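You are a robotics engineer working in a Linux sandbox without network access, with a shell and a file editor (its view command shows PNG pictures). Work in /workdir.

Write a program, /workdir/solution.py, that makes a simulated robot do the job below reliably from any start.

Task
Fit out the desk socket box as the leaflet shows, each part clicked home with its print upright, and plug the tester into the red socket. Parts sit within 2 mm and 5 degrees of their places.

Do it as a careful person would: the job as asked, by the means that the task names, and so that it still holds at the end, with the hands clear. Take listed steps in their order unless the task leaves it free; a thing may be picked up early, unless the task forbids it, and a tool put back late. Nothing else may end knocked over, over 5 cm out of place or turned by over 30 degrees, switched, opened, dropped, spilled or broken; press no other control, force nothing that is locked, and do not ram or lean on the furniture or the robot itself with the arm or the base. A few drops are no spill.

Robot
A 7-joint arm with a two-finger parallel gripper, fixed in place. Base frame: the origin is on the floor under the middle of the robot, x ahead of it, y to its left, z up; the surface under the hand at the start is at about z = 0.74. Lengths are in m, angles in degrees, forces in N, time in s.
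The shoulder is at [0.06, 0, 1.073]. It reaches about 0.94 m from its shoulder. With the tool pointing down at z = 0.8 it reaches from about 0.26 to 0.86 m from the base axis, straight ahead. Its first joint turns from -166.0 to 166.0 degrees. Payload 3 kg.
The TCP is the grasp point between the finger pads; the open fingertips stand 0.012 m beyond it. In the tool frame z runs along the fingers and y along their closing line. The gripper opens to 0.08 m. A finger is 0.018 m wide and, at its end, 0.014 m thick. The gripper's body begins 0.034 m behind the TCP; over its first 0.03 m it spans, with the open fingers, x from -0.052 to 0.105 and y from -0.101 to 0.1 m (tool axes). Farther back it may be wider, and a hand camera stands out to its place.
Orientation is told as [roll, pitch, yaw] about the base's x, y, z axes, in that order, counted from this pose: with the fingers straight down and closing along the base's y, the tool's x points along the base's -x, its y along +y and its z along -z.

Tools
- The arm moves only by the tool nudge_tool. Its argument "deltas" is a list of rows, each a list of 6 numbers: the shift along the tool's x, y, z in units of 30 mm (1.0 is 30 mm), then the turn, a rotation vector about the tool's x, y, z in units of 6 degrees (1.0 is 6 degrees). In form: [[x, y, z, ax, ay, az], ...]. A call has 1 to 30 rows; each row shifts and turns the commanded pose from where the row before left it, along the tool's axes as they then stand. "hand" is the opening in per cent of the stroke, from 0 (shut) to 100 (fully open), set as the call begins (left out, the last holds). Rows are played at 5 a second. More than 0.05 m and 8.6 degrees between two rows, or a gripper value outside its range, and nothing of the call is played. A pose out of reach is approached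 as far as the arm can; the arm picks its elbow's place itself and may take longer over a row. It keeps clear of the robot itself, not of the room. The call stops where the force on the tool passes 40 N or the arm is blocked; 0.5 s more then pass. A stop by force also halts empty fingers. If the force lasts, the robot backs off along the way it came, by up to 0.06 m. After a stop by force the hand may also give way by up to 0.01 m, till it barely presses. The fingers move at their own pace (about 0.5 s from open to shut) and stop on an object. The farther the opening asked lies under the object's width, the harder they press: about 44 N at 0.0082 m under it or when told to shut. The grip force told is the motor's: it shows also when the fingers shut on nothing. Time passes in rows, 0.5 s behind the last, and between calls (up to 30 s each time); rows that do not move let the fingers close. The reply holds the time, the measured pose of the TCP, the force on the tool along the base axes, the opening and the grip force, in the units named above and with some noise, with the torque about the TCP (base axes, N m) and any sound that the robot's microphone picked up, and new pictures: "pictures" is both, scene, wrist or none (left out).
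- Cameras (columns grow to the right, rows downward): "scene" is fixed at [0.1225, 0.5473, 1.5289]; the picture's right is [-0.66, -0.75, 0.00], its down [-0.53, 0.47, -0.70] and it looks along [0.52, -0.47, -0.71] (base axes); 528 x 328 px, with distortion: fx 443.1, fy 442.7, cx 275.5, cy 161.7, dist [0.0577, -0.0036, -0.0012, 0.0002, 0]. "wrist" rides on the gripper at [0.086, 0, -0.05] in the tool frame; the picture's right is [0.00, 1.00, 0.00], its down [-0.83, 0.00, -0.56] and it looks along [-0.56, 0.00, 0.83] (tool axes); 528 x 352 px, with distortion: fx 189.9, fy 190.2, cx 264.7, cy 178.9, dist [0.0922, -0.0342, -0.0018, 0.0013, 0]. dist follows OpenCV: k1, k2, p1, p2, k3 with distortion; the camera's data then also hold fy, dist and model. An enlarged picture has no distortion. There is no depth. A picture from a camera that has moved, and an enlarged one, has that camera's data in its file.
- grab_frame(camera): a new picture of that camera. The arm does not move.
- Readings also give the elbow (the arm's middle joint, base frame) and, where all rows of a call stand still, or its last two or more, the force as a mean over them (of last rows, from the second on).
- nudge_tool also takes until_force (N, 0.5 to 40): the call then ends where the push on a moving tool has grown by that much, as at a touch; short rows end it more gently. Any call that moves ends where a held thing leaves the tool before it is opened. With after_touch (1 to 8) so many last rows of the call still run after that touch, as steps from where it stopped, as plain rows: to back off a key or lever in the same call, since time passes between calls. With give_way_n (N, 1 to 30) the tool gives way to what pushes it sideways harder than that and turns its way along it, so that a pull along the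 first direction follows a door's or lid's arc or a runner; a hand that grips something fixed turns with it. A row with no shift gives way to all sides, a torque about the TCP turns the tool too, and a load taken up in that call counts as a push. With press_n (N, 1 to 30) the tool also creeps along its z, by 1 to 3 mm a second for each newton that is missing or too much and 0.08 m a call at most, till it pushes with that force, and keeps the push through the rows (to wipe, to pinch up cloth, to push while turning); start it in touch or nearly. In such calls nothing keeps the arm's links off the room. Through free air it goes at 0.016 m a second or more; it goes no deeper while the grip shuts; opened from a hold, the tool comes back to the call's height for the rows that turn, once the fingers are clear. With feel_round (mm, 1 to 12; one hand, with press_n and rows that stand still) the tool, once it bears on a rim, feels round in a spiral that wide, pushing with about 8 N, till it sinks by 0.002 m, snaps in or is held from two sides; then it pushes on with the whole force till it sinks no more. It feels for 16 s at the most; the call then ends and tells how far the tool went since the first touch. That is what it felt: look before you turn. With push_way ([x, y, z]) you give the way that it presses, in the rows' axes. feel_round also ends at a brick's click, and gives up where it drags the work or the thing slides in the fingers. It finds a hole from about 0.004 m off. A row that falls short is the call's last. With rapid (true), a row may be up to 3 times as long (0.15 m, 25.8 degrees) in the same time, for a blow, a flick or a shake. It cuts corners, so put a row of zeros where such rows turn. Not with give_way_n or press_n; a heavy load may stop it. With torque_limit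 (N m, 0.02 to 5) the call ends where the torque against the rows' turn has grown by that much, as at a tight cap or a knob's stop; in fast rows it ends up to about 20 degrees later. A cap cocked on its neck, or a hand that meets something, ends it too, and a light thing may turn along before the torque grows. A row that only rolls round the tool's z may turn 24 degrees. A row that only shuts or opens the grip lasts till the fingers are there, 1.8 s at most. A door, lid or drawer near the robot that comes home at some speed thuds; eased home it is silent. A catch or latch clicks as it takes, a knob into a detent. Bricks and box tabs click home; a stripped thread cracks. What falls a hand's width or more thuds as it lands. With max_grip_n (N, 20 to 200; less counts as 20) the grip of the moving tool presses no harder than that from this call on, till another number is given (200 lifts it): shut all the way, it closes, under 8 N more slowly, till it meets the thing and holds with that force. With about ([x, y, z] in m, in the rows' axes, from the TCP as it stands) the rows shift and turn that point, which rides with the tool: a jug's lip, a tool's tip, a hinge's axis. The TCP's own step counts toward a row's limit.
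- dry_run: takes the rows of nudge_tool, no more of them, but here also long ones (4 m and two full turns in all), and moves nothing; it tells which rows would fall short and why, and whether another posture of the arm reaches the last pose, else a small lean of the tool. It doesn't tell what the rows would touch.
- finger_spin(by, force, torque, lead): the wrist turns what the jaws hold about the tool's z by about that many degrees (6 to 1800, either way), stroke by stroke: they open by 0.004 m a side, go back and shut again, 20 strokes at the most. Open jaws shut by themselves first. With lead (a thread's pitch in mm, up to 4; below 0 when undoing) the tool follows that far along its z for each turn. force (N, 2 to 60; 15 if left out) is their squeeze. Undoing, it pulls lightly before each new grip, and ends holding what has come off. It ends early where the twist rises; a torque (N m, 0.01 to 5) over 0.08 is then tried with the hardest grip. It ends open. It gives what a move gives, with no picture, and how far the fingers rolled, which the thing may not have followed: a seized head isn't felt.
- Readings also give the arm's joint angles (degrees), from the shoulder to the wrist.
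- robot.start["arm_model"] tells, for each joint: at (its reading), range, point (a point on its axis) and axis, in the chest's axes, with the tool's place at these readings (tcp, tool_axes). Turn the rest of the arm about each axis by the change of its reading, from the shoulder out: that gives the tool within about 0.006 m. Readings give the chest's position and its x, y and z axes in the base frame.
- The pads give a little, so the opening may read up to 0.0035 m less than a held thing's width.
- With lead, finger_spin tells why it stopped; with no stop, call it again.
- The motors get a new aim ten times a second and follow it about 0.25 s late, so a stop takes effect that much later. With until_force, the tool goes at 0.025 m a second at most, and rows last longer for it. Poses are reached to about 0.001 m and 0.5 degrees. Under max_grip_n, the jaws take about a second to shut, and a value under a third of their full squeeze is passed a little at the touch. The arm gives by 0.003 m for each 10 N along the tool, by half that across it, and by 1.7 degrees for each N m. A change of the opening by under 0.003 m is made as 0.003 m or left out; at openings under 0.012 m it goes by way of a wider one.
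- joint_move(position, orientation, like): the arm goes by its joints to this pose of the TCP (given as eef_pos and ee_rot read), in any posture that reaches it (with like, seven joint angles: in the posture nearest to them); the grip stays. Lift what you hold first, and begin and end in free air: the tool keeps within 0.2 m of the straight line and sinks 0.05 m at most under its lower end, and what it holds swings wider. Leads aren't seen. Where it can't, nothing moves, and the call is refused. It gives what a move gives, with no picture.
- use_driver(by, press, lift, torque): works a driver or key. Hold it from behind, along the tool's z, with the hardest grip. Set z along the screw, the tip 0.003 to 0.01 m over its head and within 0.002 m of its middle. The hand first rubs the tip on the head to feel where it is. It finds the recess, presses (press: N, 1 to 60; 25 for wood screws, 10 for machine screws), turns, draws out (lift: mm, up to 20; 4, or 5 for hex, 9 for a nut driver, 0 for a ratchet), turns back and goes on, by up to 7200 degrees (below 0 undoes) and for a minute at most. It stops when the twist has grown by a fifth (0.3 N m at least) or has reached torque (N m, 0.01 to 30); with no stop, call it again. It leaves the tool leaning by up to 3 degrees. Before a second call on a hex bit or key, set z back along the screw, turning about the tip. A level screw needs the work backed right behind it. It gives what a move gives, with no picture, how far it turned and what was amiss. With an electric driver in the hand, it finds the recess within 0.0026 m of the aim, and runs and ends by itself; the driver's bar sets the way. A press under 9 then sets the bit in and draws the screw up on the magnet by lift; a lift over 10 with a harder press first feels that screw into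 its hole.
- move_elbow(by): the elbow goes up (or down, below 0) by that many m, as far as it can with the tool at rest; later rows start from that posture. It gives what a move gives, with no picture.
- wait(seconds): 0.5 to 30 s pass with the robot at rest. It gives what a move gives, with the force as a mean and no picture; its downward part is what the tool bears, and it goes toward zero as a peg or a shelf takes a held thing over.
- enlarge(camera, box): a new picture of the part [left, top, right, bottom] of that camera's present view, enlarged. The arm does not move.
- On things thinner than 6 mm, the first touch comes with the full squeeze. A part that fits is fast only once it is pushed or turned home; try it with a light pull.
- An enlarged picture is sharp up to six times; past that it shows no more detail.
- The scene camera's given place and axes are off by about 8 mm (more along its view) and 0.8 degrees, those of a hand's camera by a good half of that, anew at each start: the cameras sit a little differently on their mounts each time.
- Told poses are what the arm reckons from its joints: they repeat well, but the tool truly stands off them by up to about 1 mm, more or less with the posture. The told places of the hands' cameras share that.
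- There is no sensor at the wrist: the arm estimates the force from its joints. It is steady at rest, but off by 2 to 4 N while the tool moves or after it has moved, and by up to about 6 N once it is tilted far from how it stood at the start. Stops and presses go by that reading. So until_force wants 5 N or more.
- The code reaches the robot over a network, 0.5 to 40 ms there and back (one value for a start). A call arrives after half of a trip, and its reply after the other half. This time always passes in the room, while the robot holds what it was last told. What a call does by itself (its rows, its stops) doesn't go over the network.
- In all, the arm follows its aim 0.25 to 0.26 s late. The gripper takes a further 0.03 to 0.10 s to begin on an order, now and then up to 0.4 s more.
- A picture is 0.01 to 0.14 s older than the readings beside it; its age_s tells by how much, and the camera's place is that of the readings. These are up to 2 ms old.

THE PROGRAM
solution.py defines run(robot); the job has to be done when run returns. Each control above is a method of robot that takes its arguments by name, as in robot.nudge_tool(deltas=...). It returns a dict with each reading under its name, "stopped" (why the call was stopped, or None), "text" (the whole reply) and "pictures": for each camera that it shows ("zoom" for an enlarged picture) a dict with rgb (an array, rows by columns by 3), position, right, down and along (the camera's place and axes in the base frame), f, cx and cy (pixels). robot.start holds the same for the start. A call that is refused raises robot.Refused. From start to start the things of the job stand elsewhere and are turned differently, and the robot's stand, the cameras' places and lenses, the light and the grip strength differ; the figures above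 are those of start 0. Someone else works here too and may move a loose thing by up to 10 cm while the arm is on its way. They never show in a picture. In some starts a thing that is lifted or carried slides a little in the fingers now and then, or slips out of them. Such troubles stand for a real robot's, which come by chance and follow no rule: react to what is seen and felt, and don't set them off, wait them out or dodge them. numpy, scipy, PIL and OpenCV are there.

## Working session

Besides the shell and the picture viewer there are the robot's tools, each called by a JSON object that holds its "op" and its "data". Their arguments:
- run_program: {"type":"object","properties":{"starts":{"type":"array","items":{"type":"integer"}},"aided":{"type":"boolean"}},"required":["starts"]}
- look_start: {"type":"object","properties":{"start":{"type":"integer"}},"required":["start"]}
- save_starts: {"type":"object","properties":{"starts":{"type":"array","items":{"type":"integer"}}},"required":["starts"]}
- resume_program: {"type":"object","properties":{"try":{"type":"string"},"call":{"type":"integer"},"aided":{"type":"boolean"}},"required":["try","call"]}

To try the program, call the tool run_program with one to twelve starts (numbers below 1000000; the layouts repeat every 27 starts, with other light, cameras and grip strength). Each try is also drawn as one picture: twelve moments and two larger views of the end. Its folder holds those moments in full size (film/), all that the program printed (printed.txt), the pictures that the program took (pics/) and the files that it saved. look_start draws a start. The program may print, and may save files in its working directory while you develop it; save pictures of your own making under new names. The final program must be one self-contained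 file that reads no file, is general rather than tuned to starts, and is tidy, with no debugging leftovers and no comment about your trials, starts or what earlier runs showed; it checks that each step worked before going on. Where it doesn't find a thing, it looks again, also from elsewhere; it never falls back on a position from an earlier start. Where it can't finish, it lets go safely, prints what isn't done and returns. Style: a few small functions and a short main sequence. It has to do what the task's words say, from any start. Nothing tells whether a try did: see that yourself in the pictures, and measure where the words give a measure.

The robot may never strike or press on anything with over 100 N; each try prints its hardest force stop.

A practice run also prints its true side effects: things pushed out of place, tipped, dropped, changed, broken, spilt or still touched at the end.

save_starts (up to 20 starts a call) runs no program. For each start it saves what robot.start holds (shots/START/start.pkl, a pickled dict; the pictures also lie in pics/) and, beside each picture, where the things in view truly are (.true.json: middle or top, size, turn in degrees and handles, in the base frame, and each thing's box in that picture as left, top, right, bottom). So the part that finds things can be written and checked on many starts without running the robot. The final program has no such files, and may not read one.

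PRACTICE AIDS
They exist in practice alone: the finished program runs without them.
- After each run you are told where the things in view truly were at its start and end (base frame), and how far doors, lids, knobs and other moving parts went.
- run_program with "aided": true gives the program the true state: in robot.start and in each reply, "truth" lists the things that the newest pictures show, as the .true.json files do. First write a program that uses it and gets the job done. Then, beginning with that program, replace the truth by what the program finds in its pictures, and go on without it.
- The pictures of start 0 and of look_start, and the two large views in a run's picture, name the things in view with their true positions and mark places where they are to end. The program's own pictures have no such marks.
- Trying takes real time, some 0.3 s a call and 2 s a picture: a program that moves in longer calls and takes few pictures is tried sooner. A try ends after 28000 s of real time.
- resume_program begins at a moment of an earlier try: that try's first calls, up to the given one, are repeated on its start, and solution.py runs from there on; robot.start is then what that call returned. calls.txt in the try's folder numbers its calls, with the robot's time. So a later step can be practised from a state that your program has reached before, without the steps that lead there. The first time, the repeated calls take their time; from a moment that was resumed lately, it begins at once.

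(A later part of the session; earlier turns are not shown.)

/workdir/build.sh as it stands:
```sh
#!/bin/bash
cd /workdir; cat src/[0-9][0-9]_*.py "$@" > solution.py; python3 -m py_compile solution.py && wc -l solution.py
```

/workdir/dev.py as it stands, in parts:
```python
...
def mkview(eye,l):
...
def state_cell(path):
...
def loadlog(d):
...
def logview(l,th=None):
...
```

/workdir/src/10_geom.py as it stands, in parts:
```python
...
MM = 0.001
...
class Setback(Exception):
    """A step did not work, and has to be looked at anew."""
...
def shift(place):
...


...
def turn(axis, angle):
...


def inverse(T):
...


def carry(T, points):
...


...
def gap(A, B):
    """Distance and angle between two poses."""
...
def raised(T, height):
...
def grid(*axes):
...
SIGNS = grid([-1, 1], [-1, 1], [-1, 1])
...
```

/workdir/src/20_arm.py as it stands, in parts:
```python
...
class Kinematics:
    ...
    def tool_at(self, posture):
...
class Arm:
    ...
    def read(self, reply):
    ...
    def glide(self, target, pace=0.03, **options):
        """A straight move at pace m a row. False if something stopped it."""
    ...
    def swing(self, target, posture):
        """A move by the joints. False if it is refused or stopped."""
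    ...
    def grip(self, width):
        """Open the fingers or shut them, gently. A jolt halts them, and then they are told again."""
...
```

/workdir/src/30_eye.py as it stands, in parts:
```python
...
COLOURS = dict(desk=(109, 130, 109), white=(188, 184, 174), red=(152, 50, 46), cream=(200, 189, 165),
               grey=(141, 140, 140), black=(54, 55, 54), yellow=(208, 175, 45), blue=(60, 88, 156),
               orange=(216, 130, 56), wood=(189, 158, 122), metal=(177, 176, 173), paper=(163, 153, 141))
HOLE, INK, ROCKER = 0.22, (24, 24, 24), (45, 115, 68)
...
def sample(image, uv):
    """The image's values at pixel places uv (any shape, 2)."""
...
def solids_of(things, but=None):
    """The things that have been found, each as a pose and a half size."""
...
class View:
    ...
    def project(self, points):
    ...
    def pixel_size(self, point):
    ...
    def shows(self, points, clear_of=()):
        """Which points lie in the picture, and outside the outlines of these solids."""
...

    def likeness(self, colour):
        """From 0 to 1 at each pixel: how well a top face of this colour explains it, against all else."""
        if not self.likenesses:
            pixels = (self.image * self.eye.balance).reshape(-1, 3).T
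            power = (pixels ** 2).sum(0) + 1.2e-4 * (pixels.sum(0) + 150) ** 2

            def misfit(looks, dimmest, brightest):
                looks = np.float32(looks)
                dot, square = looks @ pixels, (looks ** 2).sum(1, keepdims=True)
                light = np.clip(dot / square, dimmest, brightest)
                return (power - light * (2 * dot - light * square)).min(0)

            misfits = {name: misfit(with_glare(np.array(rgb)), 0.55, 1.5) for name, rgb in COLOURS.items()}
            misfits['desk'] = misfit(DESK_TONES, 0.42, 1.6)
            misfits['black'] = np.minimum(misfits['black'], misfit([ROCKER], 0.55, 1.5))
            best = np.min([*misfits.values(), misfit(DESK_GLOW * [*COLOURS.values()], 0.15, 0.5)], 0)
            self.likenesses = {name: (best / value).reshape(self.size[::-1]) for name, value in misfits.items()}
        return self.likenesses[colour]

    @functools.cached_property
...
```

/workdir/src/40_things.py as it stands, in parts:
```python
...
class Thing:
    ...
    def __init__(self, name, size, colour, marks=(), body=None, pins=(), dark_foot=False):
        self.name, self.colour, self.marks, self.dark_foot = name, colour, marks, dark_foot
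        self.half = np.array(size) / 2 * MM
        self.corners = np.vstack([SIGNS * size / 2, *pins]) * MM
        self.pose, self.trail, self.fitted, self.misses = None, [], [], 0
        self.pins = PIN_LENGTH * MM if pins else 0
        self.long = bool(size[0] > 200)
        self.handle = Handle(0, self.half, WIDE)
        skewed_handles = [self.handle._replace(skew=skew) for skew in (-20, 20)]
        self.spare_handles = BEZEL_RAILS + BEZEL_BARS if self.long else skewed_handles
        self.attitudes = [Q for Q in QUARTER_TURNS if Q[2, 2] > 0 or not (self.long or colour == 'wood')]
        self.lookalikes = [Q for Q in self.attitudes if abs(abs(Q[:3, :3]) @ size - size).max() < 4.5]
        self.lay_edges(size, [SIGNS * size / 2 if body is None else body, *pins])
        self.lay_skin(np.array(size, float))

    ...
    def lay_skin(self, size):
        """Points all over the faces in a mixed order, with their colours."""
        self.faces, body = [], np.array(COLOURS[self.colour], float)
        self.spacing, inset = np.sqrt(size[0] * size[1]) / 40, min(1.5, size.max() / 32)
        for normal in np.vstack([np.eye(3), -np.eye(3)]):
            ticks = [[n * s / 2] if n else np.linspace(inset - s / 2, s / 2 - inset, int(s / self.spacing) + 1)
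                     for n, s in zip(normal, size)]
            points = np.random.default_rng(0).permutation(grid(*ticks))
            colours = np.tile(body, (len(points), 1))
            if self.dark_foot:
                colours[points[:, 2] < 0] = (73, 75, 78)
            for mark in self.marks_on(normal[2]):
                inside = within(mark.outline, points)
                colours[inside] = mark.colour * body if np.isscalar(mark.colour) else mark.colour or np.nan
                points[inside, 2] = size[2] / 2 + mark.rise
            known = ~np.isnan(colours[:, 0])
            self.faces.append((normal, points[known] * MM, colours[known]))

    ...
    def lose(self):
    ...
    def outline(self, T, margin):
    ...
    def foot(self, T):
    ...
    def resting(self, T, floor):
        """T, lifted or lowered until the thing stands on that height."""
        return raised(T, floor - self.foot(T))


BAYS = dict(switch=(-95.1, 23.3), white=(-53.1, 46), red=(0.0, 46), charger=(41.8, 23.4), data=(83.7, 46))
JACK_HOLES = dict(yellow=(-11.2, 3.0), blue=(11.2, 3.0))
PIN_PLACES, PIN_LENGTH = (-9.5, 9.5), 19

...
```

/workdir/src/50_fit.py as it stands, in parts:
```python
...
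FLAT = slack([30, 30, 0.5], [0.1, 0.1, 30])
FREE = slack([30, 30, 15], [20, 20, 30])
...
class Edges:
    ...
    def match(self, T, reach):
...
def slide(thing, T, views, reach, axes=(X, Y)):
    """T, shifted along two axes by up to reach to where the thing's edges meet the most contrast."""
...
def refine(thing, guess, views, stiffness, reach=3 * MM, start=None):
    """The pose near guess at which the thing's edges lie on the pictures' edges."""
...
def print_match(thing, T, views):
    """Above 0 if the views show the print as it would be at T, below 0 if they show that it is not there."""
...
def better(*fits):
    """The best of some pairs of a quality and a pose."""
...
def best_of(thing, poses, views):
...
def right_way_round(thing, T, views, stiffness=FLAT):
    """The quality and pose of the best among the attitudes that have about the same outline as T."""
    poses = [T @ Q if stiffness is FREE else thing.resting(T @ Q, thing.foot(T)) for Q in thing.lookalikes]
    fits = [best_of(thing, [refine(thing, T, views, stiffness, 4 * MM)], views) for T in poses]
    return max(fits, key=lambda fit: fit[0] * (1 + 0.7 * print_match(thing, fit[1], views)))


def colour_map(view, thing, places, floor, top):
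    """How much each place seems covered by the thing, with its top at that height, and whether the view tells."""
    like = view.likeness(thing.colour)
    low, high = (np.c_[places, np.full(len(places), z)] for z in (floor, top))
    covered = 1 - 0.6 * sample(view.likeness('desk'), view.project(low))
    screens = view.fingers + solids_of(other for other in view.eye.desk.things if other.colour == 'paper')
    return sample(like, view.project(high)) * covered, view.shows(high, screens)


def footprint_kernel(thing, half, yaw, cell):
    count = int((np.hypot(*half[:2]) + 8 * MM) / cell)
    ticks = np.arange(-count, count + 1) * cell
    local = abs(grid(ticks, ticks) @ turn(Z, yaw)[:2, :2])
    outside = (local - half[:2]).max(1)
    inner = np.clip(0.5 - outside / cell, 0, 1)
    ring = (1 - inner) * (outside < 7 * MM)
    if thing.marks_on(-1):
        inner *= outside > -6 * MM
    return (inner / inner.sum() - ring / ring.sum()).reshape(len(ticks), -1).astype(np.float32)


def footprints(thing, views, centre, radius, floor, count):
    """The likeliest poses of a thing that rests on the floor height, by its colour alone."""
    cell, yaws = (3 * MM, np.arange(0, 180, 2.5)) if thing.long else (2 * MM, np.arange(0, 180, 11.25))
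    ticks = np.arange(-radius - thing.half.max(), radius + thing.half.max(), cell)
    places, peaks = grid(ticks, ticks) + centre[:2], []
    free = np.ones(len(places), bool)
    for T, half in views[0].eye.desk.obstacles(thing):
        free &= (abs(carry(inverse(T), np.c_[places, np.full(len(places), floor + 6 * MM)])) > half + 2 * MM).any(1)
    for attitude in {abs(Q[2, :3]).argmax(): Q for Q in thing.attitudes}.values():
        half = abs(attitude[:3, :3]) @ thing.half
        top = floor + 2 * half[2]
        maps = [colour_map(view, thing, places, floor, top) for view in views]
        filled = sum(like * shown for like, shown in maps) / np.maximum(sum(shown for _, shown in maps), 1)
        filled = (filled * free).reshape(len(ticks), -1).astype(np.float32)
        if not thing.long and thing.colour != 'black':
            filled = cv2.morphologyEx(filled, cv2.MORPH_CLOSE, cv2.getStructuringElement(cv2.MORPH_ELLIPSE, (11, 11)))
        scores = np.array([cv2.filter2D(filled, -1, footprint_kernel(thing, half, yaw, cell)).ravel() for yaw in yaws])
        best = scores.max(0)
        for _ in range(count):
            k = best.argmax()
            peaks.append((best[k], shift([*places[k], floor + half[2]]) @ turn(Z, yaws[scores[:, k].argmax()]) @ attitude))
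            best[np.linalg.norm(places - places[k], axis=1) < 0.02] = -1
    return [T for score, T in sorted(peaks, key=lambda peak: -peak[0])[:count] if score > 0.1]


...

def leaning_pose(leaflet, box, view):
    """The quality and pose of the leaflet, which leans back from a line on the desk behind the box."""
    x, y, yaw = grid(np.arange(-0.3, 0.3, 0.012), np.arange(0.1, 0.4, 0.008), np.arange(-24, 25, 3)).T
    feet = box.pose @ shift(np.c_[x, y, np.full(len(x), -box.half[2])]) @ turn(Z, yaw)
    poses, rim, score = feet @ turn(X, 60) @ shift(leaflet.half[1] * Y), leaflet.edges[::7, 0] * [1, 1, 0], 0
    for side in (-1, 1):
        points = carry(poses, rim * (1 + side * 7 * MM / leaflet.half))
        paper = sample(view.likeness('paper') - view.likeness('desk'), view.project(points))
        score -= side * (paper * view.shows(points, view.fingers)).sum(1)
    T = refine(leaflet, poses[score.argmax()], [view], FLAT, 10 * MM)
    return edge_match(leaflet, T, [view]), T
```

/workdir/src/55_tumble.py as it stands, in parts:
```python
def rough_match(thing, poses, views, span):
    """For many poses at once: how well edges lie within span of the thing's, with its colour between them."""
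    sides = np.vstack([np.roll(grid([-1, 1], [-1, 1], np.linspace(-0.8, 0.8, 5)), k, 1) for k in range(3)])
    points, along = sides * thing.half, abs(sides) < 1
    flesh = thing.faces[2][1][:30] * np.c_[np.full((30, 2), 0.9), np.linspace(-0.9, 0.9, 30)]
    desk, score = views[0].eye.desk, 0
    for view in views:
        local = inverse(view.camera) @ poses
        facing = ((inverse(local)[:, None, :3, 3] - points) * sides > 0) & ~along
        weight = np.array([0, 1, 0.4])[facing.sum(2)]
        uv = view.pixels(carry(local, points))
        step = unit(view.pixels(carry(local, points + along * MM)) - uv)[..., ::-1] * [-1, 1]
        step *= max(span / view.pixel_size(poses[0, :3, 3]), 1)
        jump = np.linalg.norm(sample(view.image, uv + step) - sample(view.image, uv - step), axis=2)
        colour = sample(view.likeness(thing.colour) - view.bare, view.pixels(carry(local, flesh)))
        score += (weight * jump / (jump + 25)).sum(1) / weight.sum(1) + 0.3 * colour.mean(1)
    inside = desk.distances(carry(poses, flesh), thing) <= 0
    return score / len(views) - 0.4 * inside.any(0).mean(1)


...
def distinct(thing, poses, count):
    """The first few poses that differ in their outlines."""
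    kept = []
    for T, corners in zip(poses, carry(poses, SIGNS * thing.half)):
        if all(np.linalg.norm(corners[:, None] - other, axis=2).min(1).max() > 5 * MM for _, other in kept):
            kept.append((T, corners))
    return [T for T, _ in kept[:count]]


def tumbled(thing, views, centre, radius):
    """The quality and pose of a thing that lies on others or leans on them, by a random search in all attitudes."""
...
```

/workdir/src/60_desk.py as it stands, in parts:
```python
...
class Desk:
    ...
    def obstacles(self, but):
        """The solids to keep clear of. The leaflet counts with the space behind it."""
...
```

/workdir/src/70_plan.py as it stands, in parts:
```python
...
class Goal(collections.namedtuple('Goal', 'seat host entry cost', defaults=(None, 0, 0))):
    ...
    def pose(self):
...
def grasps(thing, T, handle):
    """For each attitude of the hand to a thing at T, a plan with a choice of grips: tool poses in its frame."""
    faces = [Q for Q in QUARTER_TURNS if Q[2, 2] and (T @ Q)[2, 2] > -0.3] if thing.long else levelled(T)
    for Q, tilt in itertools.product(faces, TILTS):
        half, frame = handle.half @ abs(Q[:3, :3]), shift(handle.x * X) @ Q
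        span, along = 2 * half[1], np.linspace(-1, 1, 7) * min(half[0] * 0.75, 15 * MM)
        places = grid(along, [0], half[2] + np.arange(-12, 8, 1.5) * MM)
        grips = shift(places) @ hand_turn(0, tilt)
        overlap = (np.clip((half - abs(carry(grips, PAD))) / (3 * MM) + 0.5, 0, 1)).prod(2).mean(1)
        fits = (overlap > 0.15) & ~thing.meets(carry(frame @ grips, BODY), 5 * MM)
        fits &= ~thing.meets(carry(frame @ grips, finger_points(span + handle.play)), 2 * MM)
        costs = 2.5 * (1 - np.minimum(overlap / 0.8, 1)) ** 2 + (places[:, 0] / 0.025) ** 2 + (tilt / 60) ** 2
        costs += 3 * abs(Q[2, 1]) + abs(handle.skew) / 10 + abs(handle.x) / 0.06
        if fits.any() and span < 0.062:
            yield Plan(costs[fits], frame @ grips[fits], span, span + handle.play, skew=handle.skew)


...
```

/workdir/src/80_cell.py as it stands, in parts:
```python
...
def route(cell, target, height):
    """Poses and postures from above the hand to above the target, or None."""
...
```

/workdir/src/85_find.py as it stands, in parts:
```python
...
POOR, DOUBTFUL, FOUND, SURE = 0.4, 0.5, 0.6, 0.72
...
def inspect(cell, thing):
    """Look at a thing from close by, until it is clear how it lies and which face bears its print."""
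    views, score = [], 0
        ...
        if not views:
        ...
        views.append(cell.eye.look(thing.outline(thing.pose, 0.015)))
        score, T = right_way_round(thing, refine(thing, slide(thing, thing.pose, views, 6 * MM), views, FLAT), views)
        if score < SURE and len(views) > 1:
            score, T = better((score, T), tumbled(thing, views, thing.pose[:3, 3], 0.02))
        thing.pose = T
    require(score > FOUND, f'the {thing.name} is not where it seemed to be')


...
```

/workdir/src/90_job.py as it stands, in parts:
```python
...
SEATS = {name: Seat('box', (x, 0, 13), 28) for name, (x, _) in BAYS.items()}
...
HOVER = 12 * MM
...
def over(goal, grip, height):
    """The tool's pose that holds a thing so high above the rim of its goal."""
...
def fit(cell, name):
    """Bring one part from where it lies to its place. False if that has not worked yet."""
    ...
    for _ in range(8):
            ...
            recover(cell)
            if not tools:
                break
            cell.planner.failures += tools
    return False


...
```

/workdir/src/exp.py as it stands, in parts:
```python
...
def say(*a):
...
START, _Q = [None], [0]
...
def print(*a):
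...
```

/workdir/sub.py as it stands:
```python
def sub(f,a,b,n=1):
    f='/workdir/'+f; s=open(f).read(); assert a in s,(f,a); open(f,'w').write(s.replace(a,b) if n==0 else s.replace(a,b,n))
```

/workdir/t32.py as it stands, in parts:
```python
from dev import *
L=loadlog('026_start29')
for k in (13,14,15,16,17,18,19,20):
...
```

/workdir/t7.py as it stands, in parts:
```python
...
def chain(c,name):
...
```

```bash
cd /workdir; python3 - <<'E'
from sub import sub
sub('src/30_eye.py', "metal=(177, 176, 173), paper=(163, 153, 141))", "metal=(177, 176, 173), paper=(163, 153, 141),\n               slate=(73, 75, 76))")
sub('src/30_eye.py', '''    def likeness(self, colour):
        """From 0 to 1 at each pixel: how well a top face of this colour explains it, against all else."""''', '''    def likeness(self, *colours):
        """From 0 to 1 at each pixel: how well a top face in one of these colours explains it, against all else."""''')
sub('src/30_eye.py', "        return self.likenesses[colour]\n", "        return functools.reduce(np.maximum, map(self.likenesses.get, colours))\n")
sub('src/40_things.py', "colours[points[:, 2] < 0] = (73, 75, 78)", "colours[points[:, 2] < 0] = COLOURS['slate']")
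sub('src/40_things.py', "        self.half = np.array(size) / 2 * MM\n", "        self.palettes = [(colour,), (colour, 'slate')] if dark_foot else [(colour,)]\n        self.half = np.array(size) / 2 * MM\n")
sub('src/40_things.py', '''        return raised(T, floor - self.foot(T))
''', '''        return raised(T, floor - self.foot(T))

    def ways_round(self, T):
        """The poses that have about the same outline as T, and rest on the same height."""
        return [self.resting(T @ Q, self.foot(T)) for Q in self.lookalikes]
''')
sub('src/50_fit.py', '''    poses = [T @ Q if stiffness is FREE else thing.resting(T @ Q, thing.foot(T)) for Q in thing.lookalikes]
''', '''    poses = T @ thing.lookalikes if stiffness is FREE else thing.ways_round(T)
''')
s=open('src/50_fit.py').read()
a=s.index('def colour_map('); b=s.index('def footprint_kernel(')
s=s[:a]+'''def colour_map(views, colours, places, floor, top):
    """From 0 to 1: how much each place seems covered by something in these colours, with its top at that height."""
    low, high = (np.c_[places, np.full(len(places), z)] for z in (floor, top))
    total, count = 0, 0
    for view in views:
        shown = view.shows(high, view.fingers + solids_of(thing for thing in view.eye.desk.things if thing.name == 'leaflet'))
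        covered = 1 - 0.6 * sample(view.likeness('desk'), view.project(low))
        total, count = total + sample(view.likeness(*colours), view.project(high)) * covered * shown, count + shown
    return total / np.maximum(count, 1)


'''+s[b:]
a=s.index('def footprints('); b=s.index('def leaning_pose(')
s=s[:a]+'''def footprints_in(colours, thing, views, centre, radius, floor, count):
    """The likeliest poses of a thing that rests on the floor height and shows these colours from above."""
    cell, yaws = (3 * MM, np.arange(0, 180, 2.5)) if thing.long else (2 * MM, np.arange(0, 180, 11.25))
    ticks = np.arange(-radius - thing.half.max(), radius + thing.half.max(), cell)
    places, peaks = grid(ticks, ticks) + centre[:2], []
    free = np.ones(len(places), bool)
    for T, half in views[0].eye.desk.obstacles(thing):
        free &= (abs(carry(inverse(T), np.c_[places, np.full(len(places), floor + 6 * MM)])) > half + 2 * MM).any(1)
    for attitude in {abs(Q[2, :3]).argmax(): Q for Q in thing.attitudes}.values():
        half = abs(attitude[:3, :3]) @ thing.half
        filled = np.float32(colour_map(views, colours, places, floor, floor + 2 * half[2]) * free).reshape(len(ticks), -1)
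        if not thing.long and thing.colour != 'black':
            filled = cv2.morphologyEx(filled, cv2.MORPH_CLOSE, cv2.getStructuringElement(cv2.MORPH_ELLIPSE, (11, 11)))
        scores = np.array([cv2.filter2D(filled, -1, footprint_kernel(thing, half, yaw, cell)).ravel() for yaw in yaws])
        best = scores.max(0)
        for _ in range(count):
            k = best.argmax()
            peaks.append((best[k], shift([*places[k], floor + half[2]]) @ turn(Z, yaws[scores[:, k].argmax()]) @ attitude))
            best[np.linalg.norm(places - places[k], axis=1) < 0.02] = -1
    return distinct(thing, [T for score, T in sorted(peaks, key=lambda peak: -peak[0]) if score > 0.1], count)


def footprints(thing, *where):
    return [T for colours in thing.palettes for T in footprints_in(colours, thing, *where)]


def search(thing, views, centre, radius, floor):
    """The quality and pose of the thing, if it rests on the floor height within radius of centre."""
    fits = []
    for T in footprints(thing, views, centre, radius, floor, 3 if thing.long else 4):
        near = sorted(views, key=lambda view: view.pixel_size(T[:3, 3]) / (view.shows(thing.outline(T, 0)).mean() + 0.01))[:2]
        for start in [T, T @ turn(Z, 180)] if thing.long else [T]:
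            start = refine(thing, slide(thing, start, near, (18 if thing.long else 6) * MM), near, FLAT)
            fits.append((*best_of(thing, thing.ways_round(start) if thing.dark_foot else [start], near), near))
    fits.sort(key=lambda fit: -fit[0])
    return better(*(right_way_round(thing, T, near) for score, T, near in fits[:2] if score > 0.7 * fits[0][0]))


'''+s[b:]
open('src/50_fit.py','w').write(s)
sub('src/55_tumble.py', "view.likeness(thing.colour) - view.bare", "view.likeness(*thing.palettes[-1]) - view.bare")
sub('src/55_tumble.py', '''    for T, corners in zip(poses, carry(poses, SIGNS * thing.half)):
        if all(np.linalg.norm(corners[:, None] - other, axis=2).min(1).max() > 5 * MM for _, other in kept):''', '''    for T in poses:
        corners = carry(T, SIGNS * thing.half)
        if all(np.linalg.norm(corners[:, None] - other, axis=2).min(1).max() > 5 * MM for _, other in kept):''')
E
cat > t33.py <<'E'
from dev import *
def rep(t,r,t0): print(t.name,'q%.2f'%r[0],None if r[1] is None else (r[1][:3,3],r[1][:3,2]),'%.1fs'%(time.process_time()-t0))
L=loadlog('026_start29')
for pics,c,rad in (((13,14,15),[0.624,0.105,0.76],0.14),((16,17,18),[0.535,0.19,0.76],0.14),((19,20,21),[0.665,0.04,0.74],0.55)):
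    th,v=logview(L[pics[0]]); V=[mkview(v.eye,L[k]) for k in pics]; t0=time.process_time()
    rep(th['red'],search(th['red'],V,np.array(c),rad,v.eye.desk.height),t0)
    th['white'].pose=None; rep(th['white'],search(th['white'],V,np.array(c),rad,v.eye.desk.height),t0)
L=loadlog('026_start58'); th,v=logview(L[77]); t=th['blue']; t0=time.process_time()
rep(t,search(t,[v],t.pose[:3,3],0.02,v.eye.desk.height),t0)
E
export OMP_NUM_THREADS=1 OPENBLAS_NUM_THREADS=1; python3 t33.py
```

```text
red socket q0.83 (array([0.534, 0.11 , 0.761]), array([ 0., -0., -1.])) 1.2s
white socket q0.79 (array([0.534, 0.11 , 0.761]), array([ 0., -0., -1.])) 2.2s
red socket q0.79 (array([0.535, 0.111, 0.761]), array([-0.001, -0.   , -1.   ])) 1.2s
white socket q0.75 (array([0.535, 0.111, 0.761]), array([-0.001, -0.   , -1.   ])) 2.3s
red socket q0.81 (array([0.534, 0.11 , 0.761]), array([-0.,  0., -1.])) 3.0s
white socket q0.89 (array([0.868, 0.309, 0.761]), array([-0.,  0.,  1.])) 6.7s
blue jack q0.86 (array([0.472, 0.446, 0.747]), array([-0.57 ,  0.822,  0.   ])) 0.2s
```

```bash
cd /workdir; python3 - <<'E'
from sub import sub
sub('src/85_find.py', '''        score, T = right_way_round(thing, refine(thing, slide(thing, thing.pose, views, 6 * MM), views, FLAT), views)
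        if score < SURE and len(views) > 1:
            score, T = better((score, T), tumbled(thing, views, thing.pose[:3, 3], 0.02))
''', '''        centre, T = thing.pose[:3, 3], refine(thing, slide(thing, thing.pose, views, 6 * MM), views, FLAT)
        score, T = better(right_way_round(thing, T, views), search(thing, views, centre, 0.02, thing.foot(T)))
        if score < SURE and len(views) > 1:
            score, T = better((score, T), tumbled(thing, views, centre, 0.02))
''')
sub('src/90_job.py', '''            if not tools:
                break
''', '''            if not tools:
                thing.lose()
                break
''')
E
cat > t34.py <<'E'
# inspect with and without search on all logged inspections
from dev import *
import sys,re,multiprocessing as mp
def one(run):
    L=loadlog(run); pics=[]; out=[]
    for line in open(f'/workdir/runs/{run}/trace.txt'):
        m=re.match(r'\[\d+\] pic (\d+) (\w+)',line)
        if m:
            if m[2]=='inspect': pics.append(int(m[1]))
            else: pics=[]
        m=re.match(r'\[(\d+)\] inspect (\w+):',line)
        if m and pics:
            name=m[2]; th,v=logview(L[pics[-1]]); V=[mkview(v.eye,L[k]) for k in pics]; t=th[name]
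            T=refine(t,slide(t,t.pose,V,6*MM),V,FLAT); a=right_way_round(t,T,V); t0=time.process_time(); b=search(t,V,t.pose[:3,3],0.02,t.foot(T)); dt=time.process_time()-t0
            if b[0]>a[0]:
                g=gap(a[1],b[1])
                if g[0]>1.5*MM or g[1]>5 and not (t.dark_foot and gap(a[1]@turn(Z,180),b[1])[1]<5): out.append(f'{run} {name} {pics} a{a[0]:.2f} b{b[0]:.2f} gap {g[0]*1000:.1f} {g[1]:.0f} pm {print_match(t,a[1],V):.2f} {print_match(t,b[1],V):.2f}')
            out.append(dt)
    return out
R=sum(mp.Pool(2).map(one,sys.argv[1:],1),[])
for x in R:
    if isinstance(x,str): print(x)
d=[x for x in R if not isinstance(x,str)]; print(len(d),np.percentile(d,[50,90,100]))
E
export OMP_NUM_THREADS=1 OPENBLAS_NUM_THREADS=1; time python3 t34.py $(cd runs; ls -d 026_* 021_* 018_*)
```

```text
026_start58 blue [77] a0.77 b0.86 gap 7.8 121 pm 0.00 0.16
026_start58 blue [79] a0.79 b0.88 gap 7.8 120 pm 0.00 0.19
026_start58 blue [81] a0.78 b0.87 gap 7.8 120 pm 0.00 0.20
026_start58 blue [83] a0.80 b0.87 gap 7.9 120 pm 0.00 0.20
026_start61 charger [28, 29] a0.93 b0.93 gap 0.0 180 pm 0.00 0.00
445 [0.225 0.898 1.388]
real	2m28.926s
user	4m20.470s
sys	0m2.481s
```

```bash
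cd /workdir; cat > t35.py <<'E'
# planner chains for every resting attitude at the part's own start place
from t7 import *
import multiprocessing as mp
def one(d):
    c=state_cell(f'runs/{d}/state_red.pkl'); th=c.things; P0={n:t.pose for n,t in th.items()}; rng=np.random.default_rng(0); out=[]
    for name in ('red','charger','yellow','tester'):
        for label,side in dict(up=np.eye(4),down=turn(X,180),x=turn(X,90),y=turn(Y,90)).items():
            for n in th: th[n].pose=P0[n]
            for n in SEATS:
                if n==name: break
                th[n].pose=th[SEATS[n].host].pose@shift(np.array(SEATS[n].place)*MM)
            th[name].pose=th[name].resting(shift(P0[name][:3,3])@turn(Z,rng.uniform(0,360))@side,c.desk.height)
            t=time.process_time(); s,w=chain(c,name); out.append(f'{d[-7:]} {name} {label}{s} {time.process_time()-t:.0f}s')
    return out
if __name__=='__main__':
    for o in mp.Pool(2).map(one,sys.argv[1:]): print('\n'.join(o))
E
export OMP_NUM_THREADS=1 OPENBLAS_NUM_THREADS=1; time python3 t35.py 026_start57 026_start61
```

```text
start57 red up H0.7(0,-0) 1s
start57 red down B0.9(-30,60) B1.0(45,-45) H0.7(-0,-0) 4s
start57 red x B0.7(-30,60) H0.7(0,-0) 2s
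start57 red y B1.2(45,-45) H0.7(-0,-0) 3s
start57 charger up H1.4(-10,-10) 1s
start57 charger down B5.2(-30,60) B1.5(45,-45) H0.7(-0,-0) 3s
start57 charger x D4.1(10,10) B1.0(45,-45) H0.7(0,-0) 4s
start57 charger y D5.6(10,10)s B1.2(-30,60) H0.7(-0,-0) 7s
start57 yellow up D3.8(30,30)s H1.1(0,-0) 6s
start57 yellow down NOWAY 26s
start57 yellow x D3.7(35,35) B2.7(45,-45) H1.1(0,-0) 5s
start57 yellow y D11.8(40,40)s B3.1(45,-45) H1.1(-0,-0) 7s
start57 tester up H0.0(0,-0) 1s
start57 tester down B0.8(-30,60) B1.9(-30,60) H0.0(0,-0) 3s
start57 tester x B2.3(-30,60) H0.0(0,-0) 2s
start57 tester y D0.4(-0,0) B0.8(-30,60) H0.0(-0,-0) 4s
start61 red up H0.7(0,0) 1s
start61 red down B1.0(-30,60) B0.6(-30,60) H0.7(-0,0) 3s
start61 red x B1.9(40,-50) H0.7(0,0) 3s
start61 red y B0.9(-30,60) H0.7(0,0) 2s
start61 charger up H0.7(0,0) 1s
start61 charger down B0.6(-30,60) B0.6(-30,60) H0.7(0,0) 3s
start61 charger x B0.7(-30,60) H0.7(0,0) 2s
start61 charger y B2.5(40,-50) H0.7(-0,0) 2s
start61 yellow up H1.3(0,0) 1s
start61 yellow down NOWAY 17s
start61 yellow x B3.1(-30,60) H1.1(0,0) 3s
start61 yellow y D4.4(-20,-20) B2.9(-30,60) H1.1(0,0) 4s
start61 tester up H0.1(0,-0) 1s
start61 tester down B2.1(-30,60) B1.0(-30,60) H0.0(-0,0) 3s
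start61 tester x B2.2(-30,60) H0.0(0,0) 2s
start61 tester y B4.9(-30,60) H0.0(-0,0) 2s
real	1m21.253s
user	2m4.225s
sys	0m7.514s
```

```bash
cd /workdir; python3 - <<'E'
from sub import sub
sub('src/70_plan.py', "np.linspace(-1, 1, 7) * min(half[0] * 0.75, 15 * MM)", "np.linspace(-1, 1, 7) * np.clip(half[0] * 0.75, 10 * MM, 15 * MM)")
E
sed -i "s/for name in ('red','charger','yellow','tester'):/for name in ('charger','yellow','blue'):/" t35.py
export OMP_NUM_THREADS=1 OPENBLAS_NUM_THREADS=1; time python3 t35.py 026_start57 026_start61
```

```text
start57 charger up H1.2(10,10) 1s
start57 charger down D1.2(10,10) B0.6(-30,60) B1.0(45,-45) H0.7(0,-0) 6s
start57 charger x B3.7(-30,60) H0.7(0,-0) 2s
start57 charger y D2.5(10,10) B1.6(-30,60) H0.7(-0,-0) 5s
start57 yellow up D2.2(35,35) H1.2(0,-0) 4s
start57 yellow down D2.1(30,30) B2.5(-30,60) B2.4(-30,60) H1.2(-0,-0) 8s
start57 yellow x D6.7(30,30) B2.1(-30,60) H1.2(0,-0) 7s
start57 yellow y D6.2(35,35)s B2.4(-30,60) H1.2(-0,-0) 7s
start57 blue up H1.6(0,-0) 1s
start57 blue down B2.5(-30,60) B1.9(-30,60) H1.3(0,-0) 4s
start57 blue x B5.5(-30,60) H1.3(0,-0) 2s
start57 blue y D1.9(-0,0) B3.1(45,-45) H1.3(-0,-0) 5s
start61 charger up H0.7(0,0) 1s
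start61 charger down B1.5(-30,60) B0.9(-30,60) H0.7(0,0) 3s
start61 charger x B0.7(-30,60) H0.7(0,0) 2s
start61 charger y D0.7(-0,0) B1.6(-30,60) H0.7(0,0) 4s
start61 yellow up H1.2(0,0) 1s
start61 yellow down B4.1(45,-45) B1.9(-30,60) H1.2(0,0) 3s
start61 yellow x D1.7(-0,0) B2.1(-30,60) H1.2(0,0) 4s
start61 yellow y B3.4(-30,60) H1.2(0,0) 3s
start61 blue up H1.4(0,0) 1s
start61 blue down B3.5(-30,60) B1.9(-30,60) H1.3(0,0) 3s
start61 blue x B4.8(40,-50) H1.3(0,0) 3s
start61 blue y D1.9(-0,0) B2.4(-30,60) H1.3(0,0) 6s
real	0m54.199s
user	1m23.843s
sys	0m5.724s
```

```bash
cd /workdir; cat > src/x7.py <<'E'
_line_up, _COUNT, _RNG = line_up, collections.Counter(), [None]
def line_up(cell, goal):
    arm, k = cell.arm, cell.kinematics
    _RNG[0] = rng = _RNG[0] or np.random.default_rng(int(abs(START[0]['eef_pos'][0]) * 1e4) + SEED)
    name = cell.held.name
    if _COUNT[name] < 2 and rng.random() < 0.35:
        way = route(cell, over(goal, cell.grip, HOVER), 0.075)
        if way:
            _COUNT[name] += 1
            s = rng.uniform(0, len(way) - 1); n = int(s); q = way[n][1] + (s - n) * (way[n + 1][1] - way[n][1])
            if arm.glide(way[0][0], 0.025) and all(arm.swing(T, p) for T, p in way[1:n + 1]): arm.swing(k.tool_at(q), q)
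            say('PRINT DROP', name); arm.grip(0.08 if arm.width > 0.04 else 0.05); arm.glide(raised(arm.aim, 0.02))
            raise Setback('dropped')
    return _line_up(cell, goal)
SEED = 0
E
./build.sh src/exp.py src/x7.py
```

```text
1854 solution.py
```

{"op": "run_program", "data": {"starts": [64,65,66,67,68,69,70,71,72,73,58,63], "aided": true}}

```text
start 64: the program ran to its end; ended at 1122 s after 799 calls; force stops 0; side effects: none; picture: runs/027_start64/film.png
truly, at the start (base frame, m): white socket module middle [0.287, 0.846, 0.761], turned 112.0 degrees; red socket module middle [0.39, 0.37, 0.761], turned -145.0 degrees; switch module middle [0.516, 0.342, 0.751], turned -1.0 degrees; charger module middle [0.252, 0.539, 0.751], turned 31.0 degrees; data module middle [0.602, 0.573, 0.761], turned 50.0 degrees; yellow network jack middle [0.486, 0.228, 0.747], turned -73.0 degrees; blue network jack middle [0.645, 0.362, 0.747], turned -94.0 degrees; socket box bezel middle [0.415, 0.699, 0.746], turned -42.0 degrees; socket tester middle [0.585, 0.176, 0.757], turned 52.0 degrees
truly, at the end (base frame, m): white socket module middle [0.471, 0.54, 0.773], turned 135.0 degrees; red socket module middle [0.509, 0.502, 0.773], turned 135.0 degrees; switch module middle [0.442, 0.569, 0.774], turned -45.0 degrees; charger module middle [0.539, 0.472, 0.773], turned -45.0 degrees; data module middle [0.568, 0.443, 0.773], turned -45.0 degrees; yellow network jack middle [0.562, 0.453, 0.791], turned -45.0 degrees; blue network jack middle [0.578, 0.437, 0.791], turned -45.0 degrees; socket box bezel middle [0.509, 0.502, 0.786], turned -45.0 degrees; socket tester middle [0.509, 0.502, 0.803], turned -45.0 degrees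; leaflet middle [0.597, 0.821, 0.873], turned -43.0 degrees

start 65: the program ran to its end; ended at 1533 s after 1096 calls; force stops 1, the hardest at 63 N; side effects: none; picture: runs/027_start65/film.png
truly, at the start (base frame, m): white socket module middle [0.097, 0.712, 0.761], turned 103.0 degrees; red socket module middle [0.269, 0.486, 0.761], turned -49.0 degrees; switch module middle [0.535, 0.695, 0.751], turned 148.0 degrees; charger module middle [0.272, 0.606, 0.751], turned 86.0 degrees; data module middle [0.393, 0.498, 0.761], turned 113.0 degrees; yellow network jack middle [0.433, 0.685, 0.747], turned -119.0 degrees; blue network jack middle [0.327, 0.541, 0.747], turned 161.0 degrees; socket box bezel middle [0.307, 0.81, 0.746], turned -33.0 degrees; socket tester middle [0.535, 0.532, 0.757], turned 120.0 degrees
truly, at the end (base frame, m): white socket module middle [0.33, 0.681, 0.773], turned 135.0 degrees; red socket module middle [0.368, 0.643, 0.773], turned 135.0 degrees; switch module middle [0.301, 0.711, 0.774], turned -45.0 degrees; charger module middle [0.397, 0.614, 0.773], turned -45.0 degrees; data module middle [0.427, 0.584, 0.773], turned -45.0 degrees; yellow network jack middle [0.421, 0.594, 0.791], turned -45.0 degrees; blue network jack middle [0.437, 0.579, 0.791], turned -45.0 degrees; socket box bezel middle [0.368, 0.643, 0.786], turned -45.0 degrees; socket tester middle [0.368, 0.644, 0.803], turned -45.0 degrees; leaflet middle [0.513, 0.951, 0.873], turned -50.0 degrees

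start 66: the program ran to its end; ended at 1078 s after 777 calls; force stops 0; side effects: none; picture: runs/027_start66/film.png
truly, at the start (base frame, m): white socket module middle [0.57, 0.011, 0.761], turned 44.0 degrees; red socket module middle [0.56, 0.32, 0.761], turned 96.0 degrees; switch module middle [0.79, 0.159, 0.751], turned 154.0 degrees; charger module middle [0.586, 0.441, 0.751], turned -69.0 degrees; data module middle [0.538, 0.194, 0.761], turned 22.0 degrees; yellow network jack middle [0.797, 0.063, 0.747], turned 91.0 degrees; blue network jack middle [0.471, 0.002, 0.747], turned -79.0 degrees; socket box bezel middle [0.753, 0.36, 0.746], turned -66.0 degrees; socket tester middle [0.671, -0.18, 0.757], turned 43.0 degrees
truly, at the end (base frame, m): white socket module middle [0.665, 0.148, 0.773], turned 90.0 degrees; red socket module middle [0.665, 0.095, 0.773], turned -90.0 degrees; switch module middle [0.665, 0.19, 0.774], turned -90.0 degrees; charger module middle [0.665, 0.053, 0.773], turned -90.0 degrees; data module middle [0.665, 0.011, 0.773], turned -90.0 degrees; yellow network jack middle [0.668, 0.023, 0.791], turned -90.0 degrees; blue network jack middle [0.668, 0.0, 0.791], turned -90.0 degrees; socket box bezel middle [0.665, 0.095, 0.786], turned -90.0 degrees; socket tester middle [0.665, 0.095, 0.803], turned -90.0 degrees; leaflet middle [0.974, 0.17, 0.873], turned -93.0 degrees

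start 67: the program ran to its end; ended at 1222 s after 866 calls; force stops 0; side effects: none; picture: runs/027_start67/film.png
truly, at the start (base frame, m): white socket module middle [0.587, 0.132, 0.761], turned 153.0 degrees; red socket module middle [0.585, 0.276, 0.761], turned 23.0 degrees; switch module middle [0.703, 0.256, 0.751], turned -178.0 degrees; charger module middle [0.35, 0.207, 0.751], turned -85.0 degrees; data module middle [0.521, -0.144, 0.761], turned 95.0 degrees; yellow network jack middle [0.729, -0.059, 0.747], turned -65.0 degrees; blue network jack middle [0.565, 0.065, 0.747], turned 42.0 degrees; socket box bezel middle [0.818, 0.169, 0.746], turned 107.0 degrees; socket tester middle [0.647, -0.164, 0.757], turned -15.0 degrees
truly, at the end (base frame, m): white socket module middle [0.665, 0.148, 0.773], turned 90.0 degrees; red socket module middle [0.665, 0.095, 0.773], turned 90.0 degrees; switch module middle [0.665, 0.19, 0.774], turned -90.0 degrees; charger module middle [0.665, 0.053, 0.773], turned -90.0 degrees; data module middle [0.665, 0.011, 0.773], turned -90.0 degrees; yellow network jack middle [0.668, 0.023, 0.791], turned -90.0 degrees; blue network jack middle [0.668, 0.0, 0.791], turned -90.0 degrees; socket box bezel middle [0.665, 0.095, 0.786], turned -90.0 degrees; socket tester middle [0.665, 0.095, 0.803], turned -90.0 degrees; leaflet middle [1.002, 0.14, 0.873], turned -89.0 degrees

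start 68: the program ran to its end; ended at 1169 s after 768 calls; force stops 0; side effects: sb blue on the floor; picture: runs/027_start68/film.png
truly, at the start (base frame, m): white socket module middle [0.342, 0.522, 0.761], turned -166.0 degrees; red socket module middle [0.394, 0.585, 0.761], turned -120.0 degrees; switch module middle [0.283, 0.749, 0.751], turned 111.0 degrees; charger module middle [0.293, 0.636, 0.751], turned -124.0 degrees; data module middle [0.421, 0.366, 0.761], turned 100.0 degrees; yellow network jack middle [0.367, 0.421, 0.747], turned 142.0 degrees; blue network jack middle [0.6, 0.42, 0.747], turned 66.0 degrees; socket box bezel middle [0.551, 0.714, 0.746], turned -45.0 degrees; socket tester middle [0.671, 0.516, 0.757], turned -157.0 degrees
truly, at the end (base frame, m): white socket module middle [0.436, 0.646, 0.773], turned -45.0 degrees; red socket module middle [0.474, 0.608, 0.773], turned -45.0 degrees; switch module middle [0.407, 0.675, 0.774], turned -45.0 degrees; charger module middle [0.503, 0.579, 0.773], turned -45.0 degrees; data module middle [0.533, 0.549, 0.773], turned -45.0 degrees; yellow network jack middle [0.527, 0.559, 0.791], turned -45.0 degrees; blue network jack middle [-0.411, 0.58, 0.007], turned -21.0 degrees; socket box bezel middle [0.551, 0.714, 0.746], turned -45.0 degrees; socket tester middle [0.671, 0.516, 0.757], turned -157.0 degrees; leaflet middle [0.616, 0.881, 0.873], turned -44.0 degrees

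start 69: the program ran to its end; ended at 2417 s after 1185 calls; force stops 0; side effects: none; picture: runs/027_start69/film.png
truly, at the start (base frame, m): white socket module middle [0.475, 0.332, 0.761], turned 151.0 degrees; red socket module middle [0.521, 0.22, 0.761], turned -3.0 degrees; switch module middle [0.778, 0.081, 0.751], turned 18.0 degrees; charger module middle [0.769, 0.228, 0.751], turned -163.0 degrees; data module middle [0.425, -0.079, 0.761], turned 164.0 degrees; yellow network jack middle [0.622, 0.256, 0.747], turned 143.0 degrees; blue network jack middle [0.751, -0.091, 0.747], turned 115.0 degrees; socket box bezel middle [0.732, 0.427, 0.746], turned 89.0 degrees; socket tester middle [0.541, 0.085, 0.757], turned 4.0 degrees
truly, at the end (base frame, m): white socket module middle [0.665, 0.148, 0.774], turned 90.0 degrees; red socket module middle [0.665, 0.095, 0.773], turned 90.0 degrees; switch module middle [0.665, 0.19, 0.774], turned -90.0 degrees; charger module middle [0.665, 0.053, 0.773], turned -90.0 degrees; data module middle [0.665, 0.011, 0.773], turned -90.0 degrees; yellow network jack middle [0.622, 0.256, 0.747], turned 143.0 degrees; blue network jack middle [0.751, -0.091, 0.747], turned 115.0 degrees; socket box bezel middle [0.732, 0.427, 0.746], turned 89.0 degrees; socket tester middle [0.541, 0.081, 0.757], turned 3.0 degrees; leaflet middle [0.991, 0.127, 0.873], turned -89.0 degrees

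start 70: the program ran to its end; ended at 1093 s after 767 calls; force stops 0; side effects: none; picture: runs/027_start70/film.png
truly, at the start (base frame, m): white socket module middle [0.521, 0.346, 0.761], turned -136.0 degrees; red socket module middle [0.503, 0.013, 0.761], turned -102.0 degrees; switch module middle [0.688, 0.223, 0.751], turned 61.0 degrees; charger module middle [0.586, 0.26, 0.751], turned -119.0 degrees; data module middle [0.756, -0.049, 0.761], turned 57.0 degrees; yellow network jack middle [0.636, -0.224, 0.747], turned 138.0 degrees; blue network jack middle [0.612, -0.006, 0.747], turned -31.0 degrees; socket box bezel middle [0.801, 0.225, 0.746], turned 106.0 degrees; socket tester middle [0.472, -0.308, 0.757], turned -13.0 degrees
truly, at the end (base frame, m): white socket module middle [0.665, 0.048, 0.773], turned -90.0 degrees; red socket module middle [0.665, -0.005, 0.773], turned -90.0 degrees; switch module middle [0.665, 0.09, 0.774], turned -90.0 degrees; charger module middle [0.665, -0.047, 0.773], turned -90.0 degrees; data module middle [0.665, -0.088, 0.773], turned -90.0 degrees; yellow network jack middle [0.668, -0.077, 0.791], turned -90.0 degrees; blue network jack middle [0.668, -0.1, 0.791], turned -90.0 degrees; socket box bezel middle [0.665, -0.005, 0.786], turned -90.0 degrees; socket tester middle [0.665, -0.005, 0.803], turned -90.0 degrees; leaflet middle [0.978, 0.114, 0.873], turned -91.0 degrees

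start 71: the program ran to its end; ended at 1311 s after 971 calls; force stops 0; side effects: none; picture: runs/027_start71/film.png
truly, at the start (base frame, m): white socket module middle [0.275, 0.54, 0.761], turned -128.0 degrees; red socket module middle [0.335, 0.497, 0.761], turned 60.0 degrees; switch module middle [0.575, 0.603, 0.751], turned 73.0 degrees; charger module middle [0.215, 0.673, 0.751], turned 130.0 degrees; data module middle [0.712, 0.446, 0.761], turned 108.0 degrees; yellow network jack middle [0.35, 0.368, 0.747], turned 0.0 degrees; blue network jack middle [0.441, 0.47, 0.747], turned -29.0 degrees; socket box bezel middle [0.403, 0.767, 0.746], turned 153.0 degrees; socket tester middle [0.631, 0.384, 0.757], turned -69.0 degrees
truly, at the end (base frame, m): white socket module middle [0.436, 0.575, 0.773], turned 135.0 degrees; red socket module middle [0.474, 0.537, 0.773], turned 135.0 degrees; switch module middle [0.407, 0.605, 0.774], turned -45.0 degrees; charger module middle [0.503, 0.508, 0.773], turned -45.0 degrees; data module middle [0.533, 0.478, 0.773], turned -45.0 degrees; yellow network jack middle [0.527, 0.488, 0.791], turned -45.0 degrees; blue network jack middle [0.543, 0.472, 0.791], turned -45.0 degrees; socket box bezel middle [0.474, 0.537, 0.786], turned -45.0 degrees; socket tester middle [0.474, 0.538, 0.803], turned -45.0 degrees; leaflet middle [0.68, 0.802, 0.873], turned -43.0 degrees

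start 72: the program ran to its end; ended at 1198 s after 864 calls; force stops 0; side effects: none; picture: runs/027_start72/film.png
truly, at the start (base frame, m): white socket module middle [0.153, 0.482, 0.761], turned 169.0 degrees; red socket module middle [0.274, 0.767, 0.761], turned -8.0 degrees; switch module middle [0.282, 0.619, 0.751], turned -71.0 degrees; charger module middle [0.462, 0.427, 0.751], turned -61.0 degrees; data module middle [0.357, 0.377, 0.761], turned 113.0 degrees; yellow network jack middle [0.505, 0.28, 0.747], turned -169.0 degrees; blue network jack middle [0.635, 0.123, 0.747], turned 146.0 degrees; socket box bezel middle [0.502, 0.626, 0.746], turned -23.0 degrees; socket tester middle [0.744, 0.328, 0.757], turned -112.0 degrees
truly, at the end (base frame, m): white socket module middle [0.472, 0.54, 0.773], turned 135.0 degrees; red socket module middle [0.509, 0.502, 0.773], turned -45.0 degrees; switch module middle [0.442, 0.569, 0.774], turned -45.0 degrees; charger module middle [0.539, 0.472, 0.773], turned -45.0 degrees; data module middle [0.568, 0.443, 0.773], turned -45.0 degrees; yellow network jack middle [0.562, 0.453, 0.791], turned -45.0 degrees; blue network jack middle [0.578, 0.437, 0.791], turned -44.0 degrees; socket box bezel middle [0.509, 0.502, 0.786], turned -45.0 degrees; socket tester middle [0.509, 0.502, 0.803], turned -45.0 degrees; leaflet middle [0.625, 0.823, 0.873], turned -40.0 degrees

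start 73: the program ran to its end; ended at 1084 s after 766 calls; force stops 0; side effects: none; picture: runs/027_start73/film.png
truly, at the start (base frame, m): white socket module middle [0.228, 0.709, 0.761], turned -33.0 degrees; red socket module middle [0.252, 0.503, 0.761], turned 103.0 degrees; switch module middle [0.52, 0.418, 0.751], turned 71.0 degrees; charger module middle [0.384, 0.518, 0.751], turned 91.0 degrees; data module middle [0.622, 0.413, 0.761], turned 138.0 degrees; yellow network jack middle [0.44, 0.464, 0.747], turned 90.0 degrees; blue network jack middle [0.386, 0.357, 0.747], turned -159.0 degrees; socket box bezel middle [0.439, 0.719, 0.746], turned -56.0 degrees; socket tester middle [0.712, 0.385, 0.757], turned -74.0 degrees
truly, at the end (base frame, m): white socket module middle [0.401, 0.61, 0.773], turned -45.0 degrees; red socket module middle [0.438, 0.573, 0.773], turned -45.0 degrees; switch module middle [0.371, 0.64, 0.774], turned -45.0 degrees; charger module middle [0.468, 0.543, 0.773], turned -45.0 degrees; data module middle [0.498, 0.514, 0.773], turned -45.0 degrees; yellow network jack middle [0.492, 0.524, 0.791], turned -45.0 degrees; blue network jack middle [0.508, 0.508, 0.791], turned -45.0 degrees; socket box bezel middle [0.438, 0.573, 0.786], turned -45.0 degrees; socket tester middle [0.438, 0.573, 0.803], turned -45.0 degrees; leaflet middle [0.609, 0.834, 0.873], turned -36.0 degrees

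start 58: the program ran to its end; ended at 1233 s after 890 calls; force stops 0; side effects: none; picture: runs/027_start58/film.png
truly, at the start (base frame, m): white socket module middle [0.247, 0.456, 0.761], turned 13.0 degrees; red socket module middle [0.187, 0.673, 0.761], turned -29.0 degrees; switch module middle [0.358, 0.531, 0.751], turned 141.0 degrees; charger module middle [0.474, 0.63, 0.751], turned 136.0 degrees; data module middle [0.495, 0.186, 0.761], turned -38.0 degrees; yellow network jack middle [0.592, 0.427, 0.747], turned 138.0 degrees; blue network jack middle [0.473, 0.448, 0.747], turned -56.0 degrees; socket box bezel middle [0.313, 0.81, 0.746], turned -21.0 degrees; socket tester middle [0.39, 0.393, 0.757], turned -175.0 degrees
truly, at the end (base frame, m): white socket module middle [0.401, 0.61, 0.773], turned 135.0 degrees; red socket module middle [0.438, 0.573, 0.773], turned 135.0 degrees; switch module middle [0.371, 0.64, 0.774], turned -45.0 degrees; charger module middle [0.468, 0.543, 0.773], turned -45.0 degrees; data module middle [0.498, 0.514, 0.773], turned -45.0 degrees; yellow network jack middle [0.492, 0.524, 0.791], turned -44.0 degrees; blue network jack middle [0.508, 0.508, 0.791], turned -45.0 degrees; socket box bezel middle [0.438, 0.573, 0.786], turned -45.0 degrees; socket tester middle [0.438, 0.573, 0.803], turned -45.0 degrees; leaflet middle [0.653, 0.809, 0.873], turned -52.0 degrees

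start 63: the program ran to its end; ended at 1351 s after 968 calls; force stops 0; side effects: none; picture: runs/027_start63/film.png
truly, at the start (base frame, m): white socket module middle [0.185, 0.559, 0.761], turned 153.0 degrees; red socket module middle [0.027, 0.551, 0.761], turned -163.0 degrees; switch module middle [0.021, 0.795, 0.751], turned 81.0 degrees; charger module middle [0.039, 0.469, 0.751], turned -100.0 degrees; data module middle [0.264, 0.658, 0.761], turned 134.0 degrees; yellow network jack middle [0.173, 0.449, 0.747], turned -12.0 degrees; blue network jack middle [0.306, 0.444, 0.747], turned -120.0 degrees; socket box bezel middle [-0.15, 0.679, 0.746], turned -98.0 degrees; socket tester middle [0.27, 0.844, 0.764], turned 50.0 degrees
truly, at the end (base frame, m): white socket module middle [0.002, 0.665, 0.773], turned -180.0 degrees; red socket module middle [0.055, 0.665, 0.773], turned -180.0 degrees; switch module middle [-0.04, 0.665, 0.774], turned 0.0 degrees; charger module middle [0.097, 0.665, 0.773], turned 0.0 degrees; data module middle [0.139, 0.665, 0.773], turned 0.0 degrees; yellow network jack middle [0.127, 0.668, 0.791], turned 0.0 degrees; blue network jack middle [0.15, 0.668, 0.791], turned 0.0 degrees; socket box bezel middle [0.055, 0.665, 0.786], turned 0.0 degrees; socket tester middle [0.055, 0.665, 0.803], turned 0.0 degrees; leaflet middle [0.021, 1.004, 0.873], turned 0.0 degrees
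```

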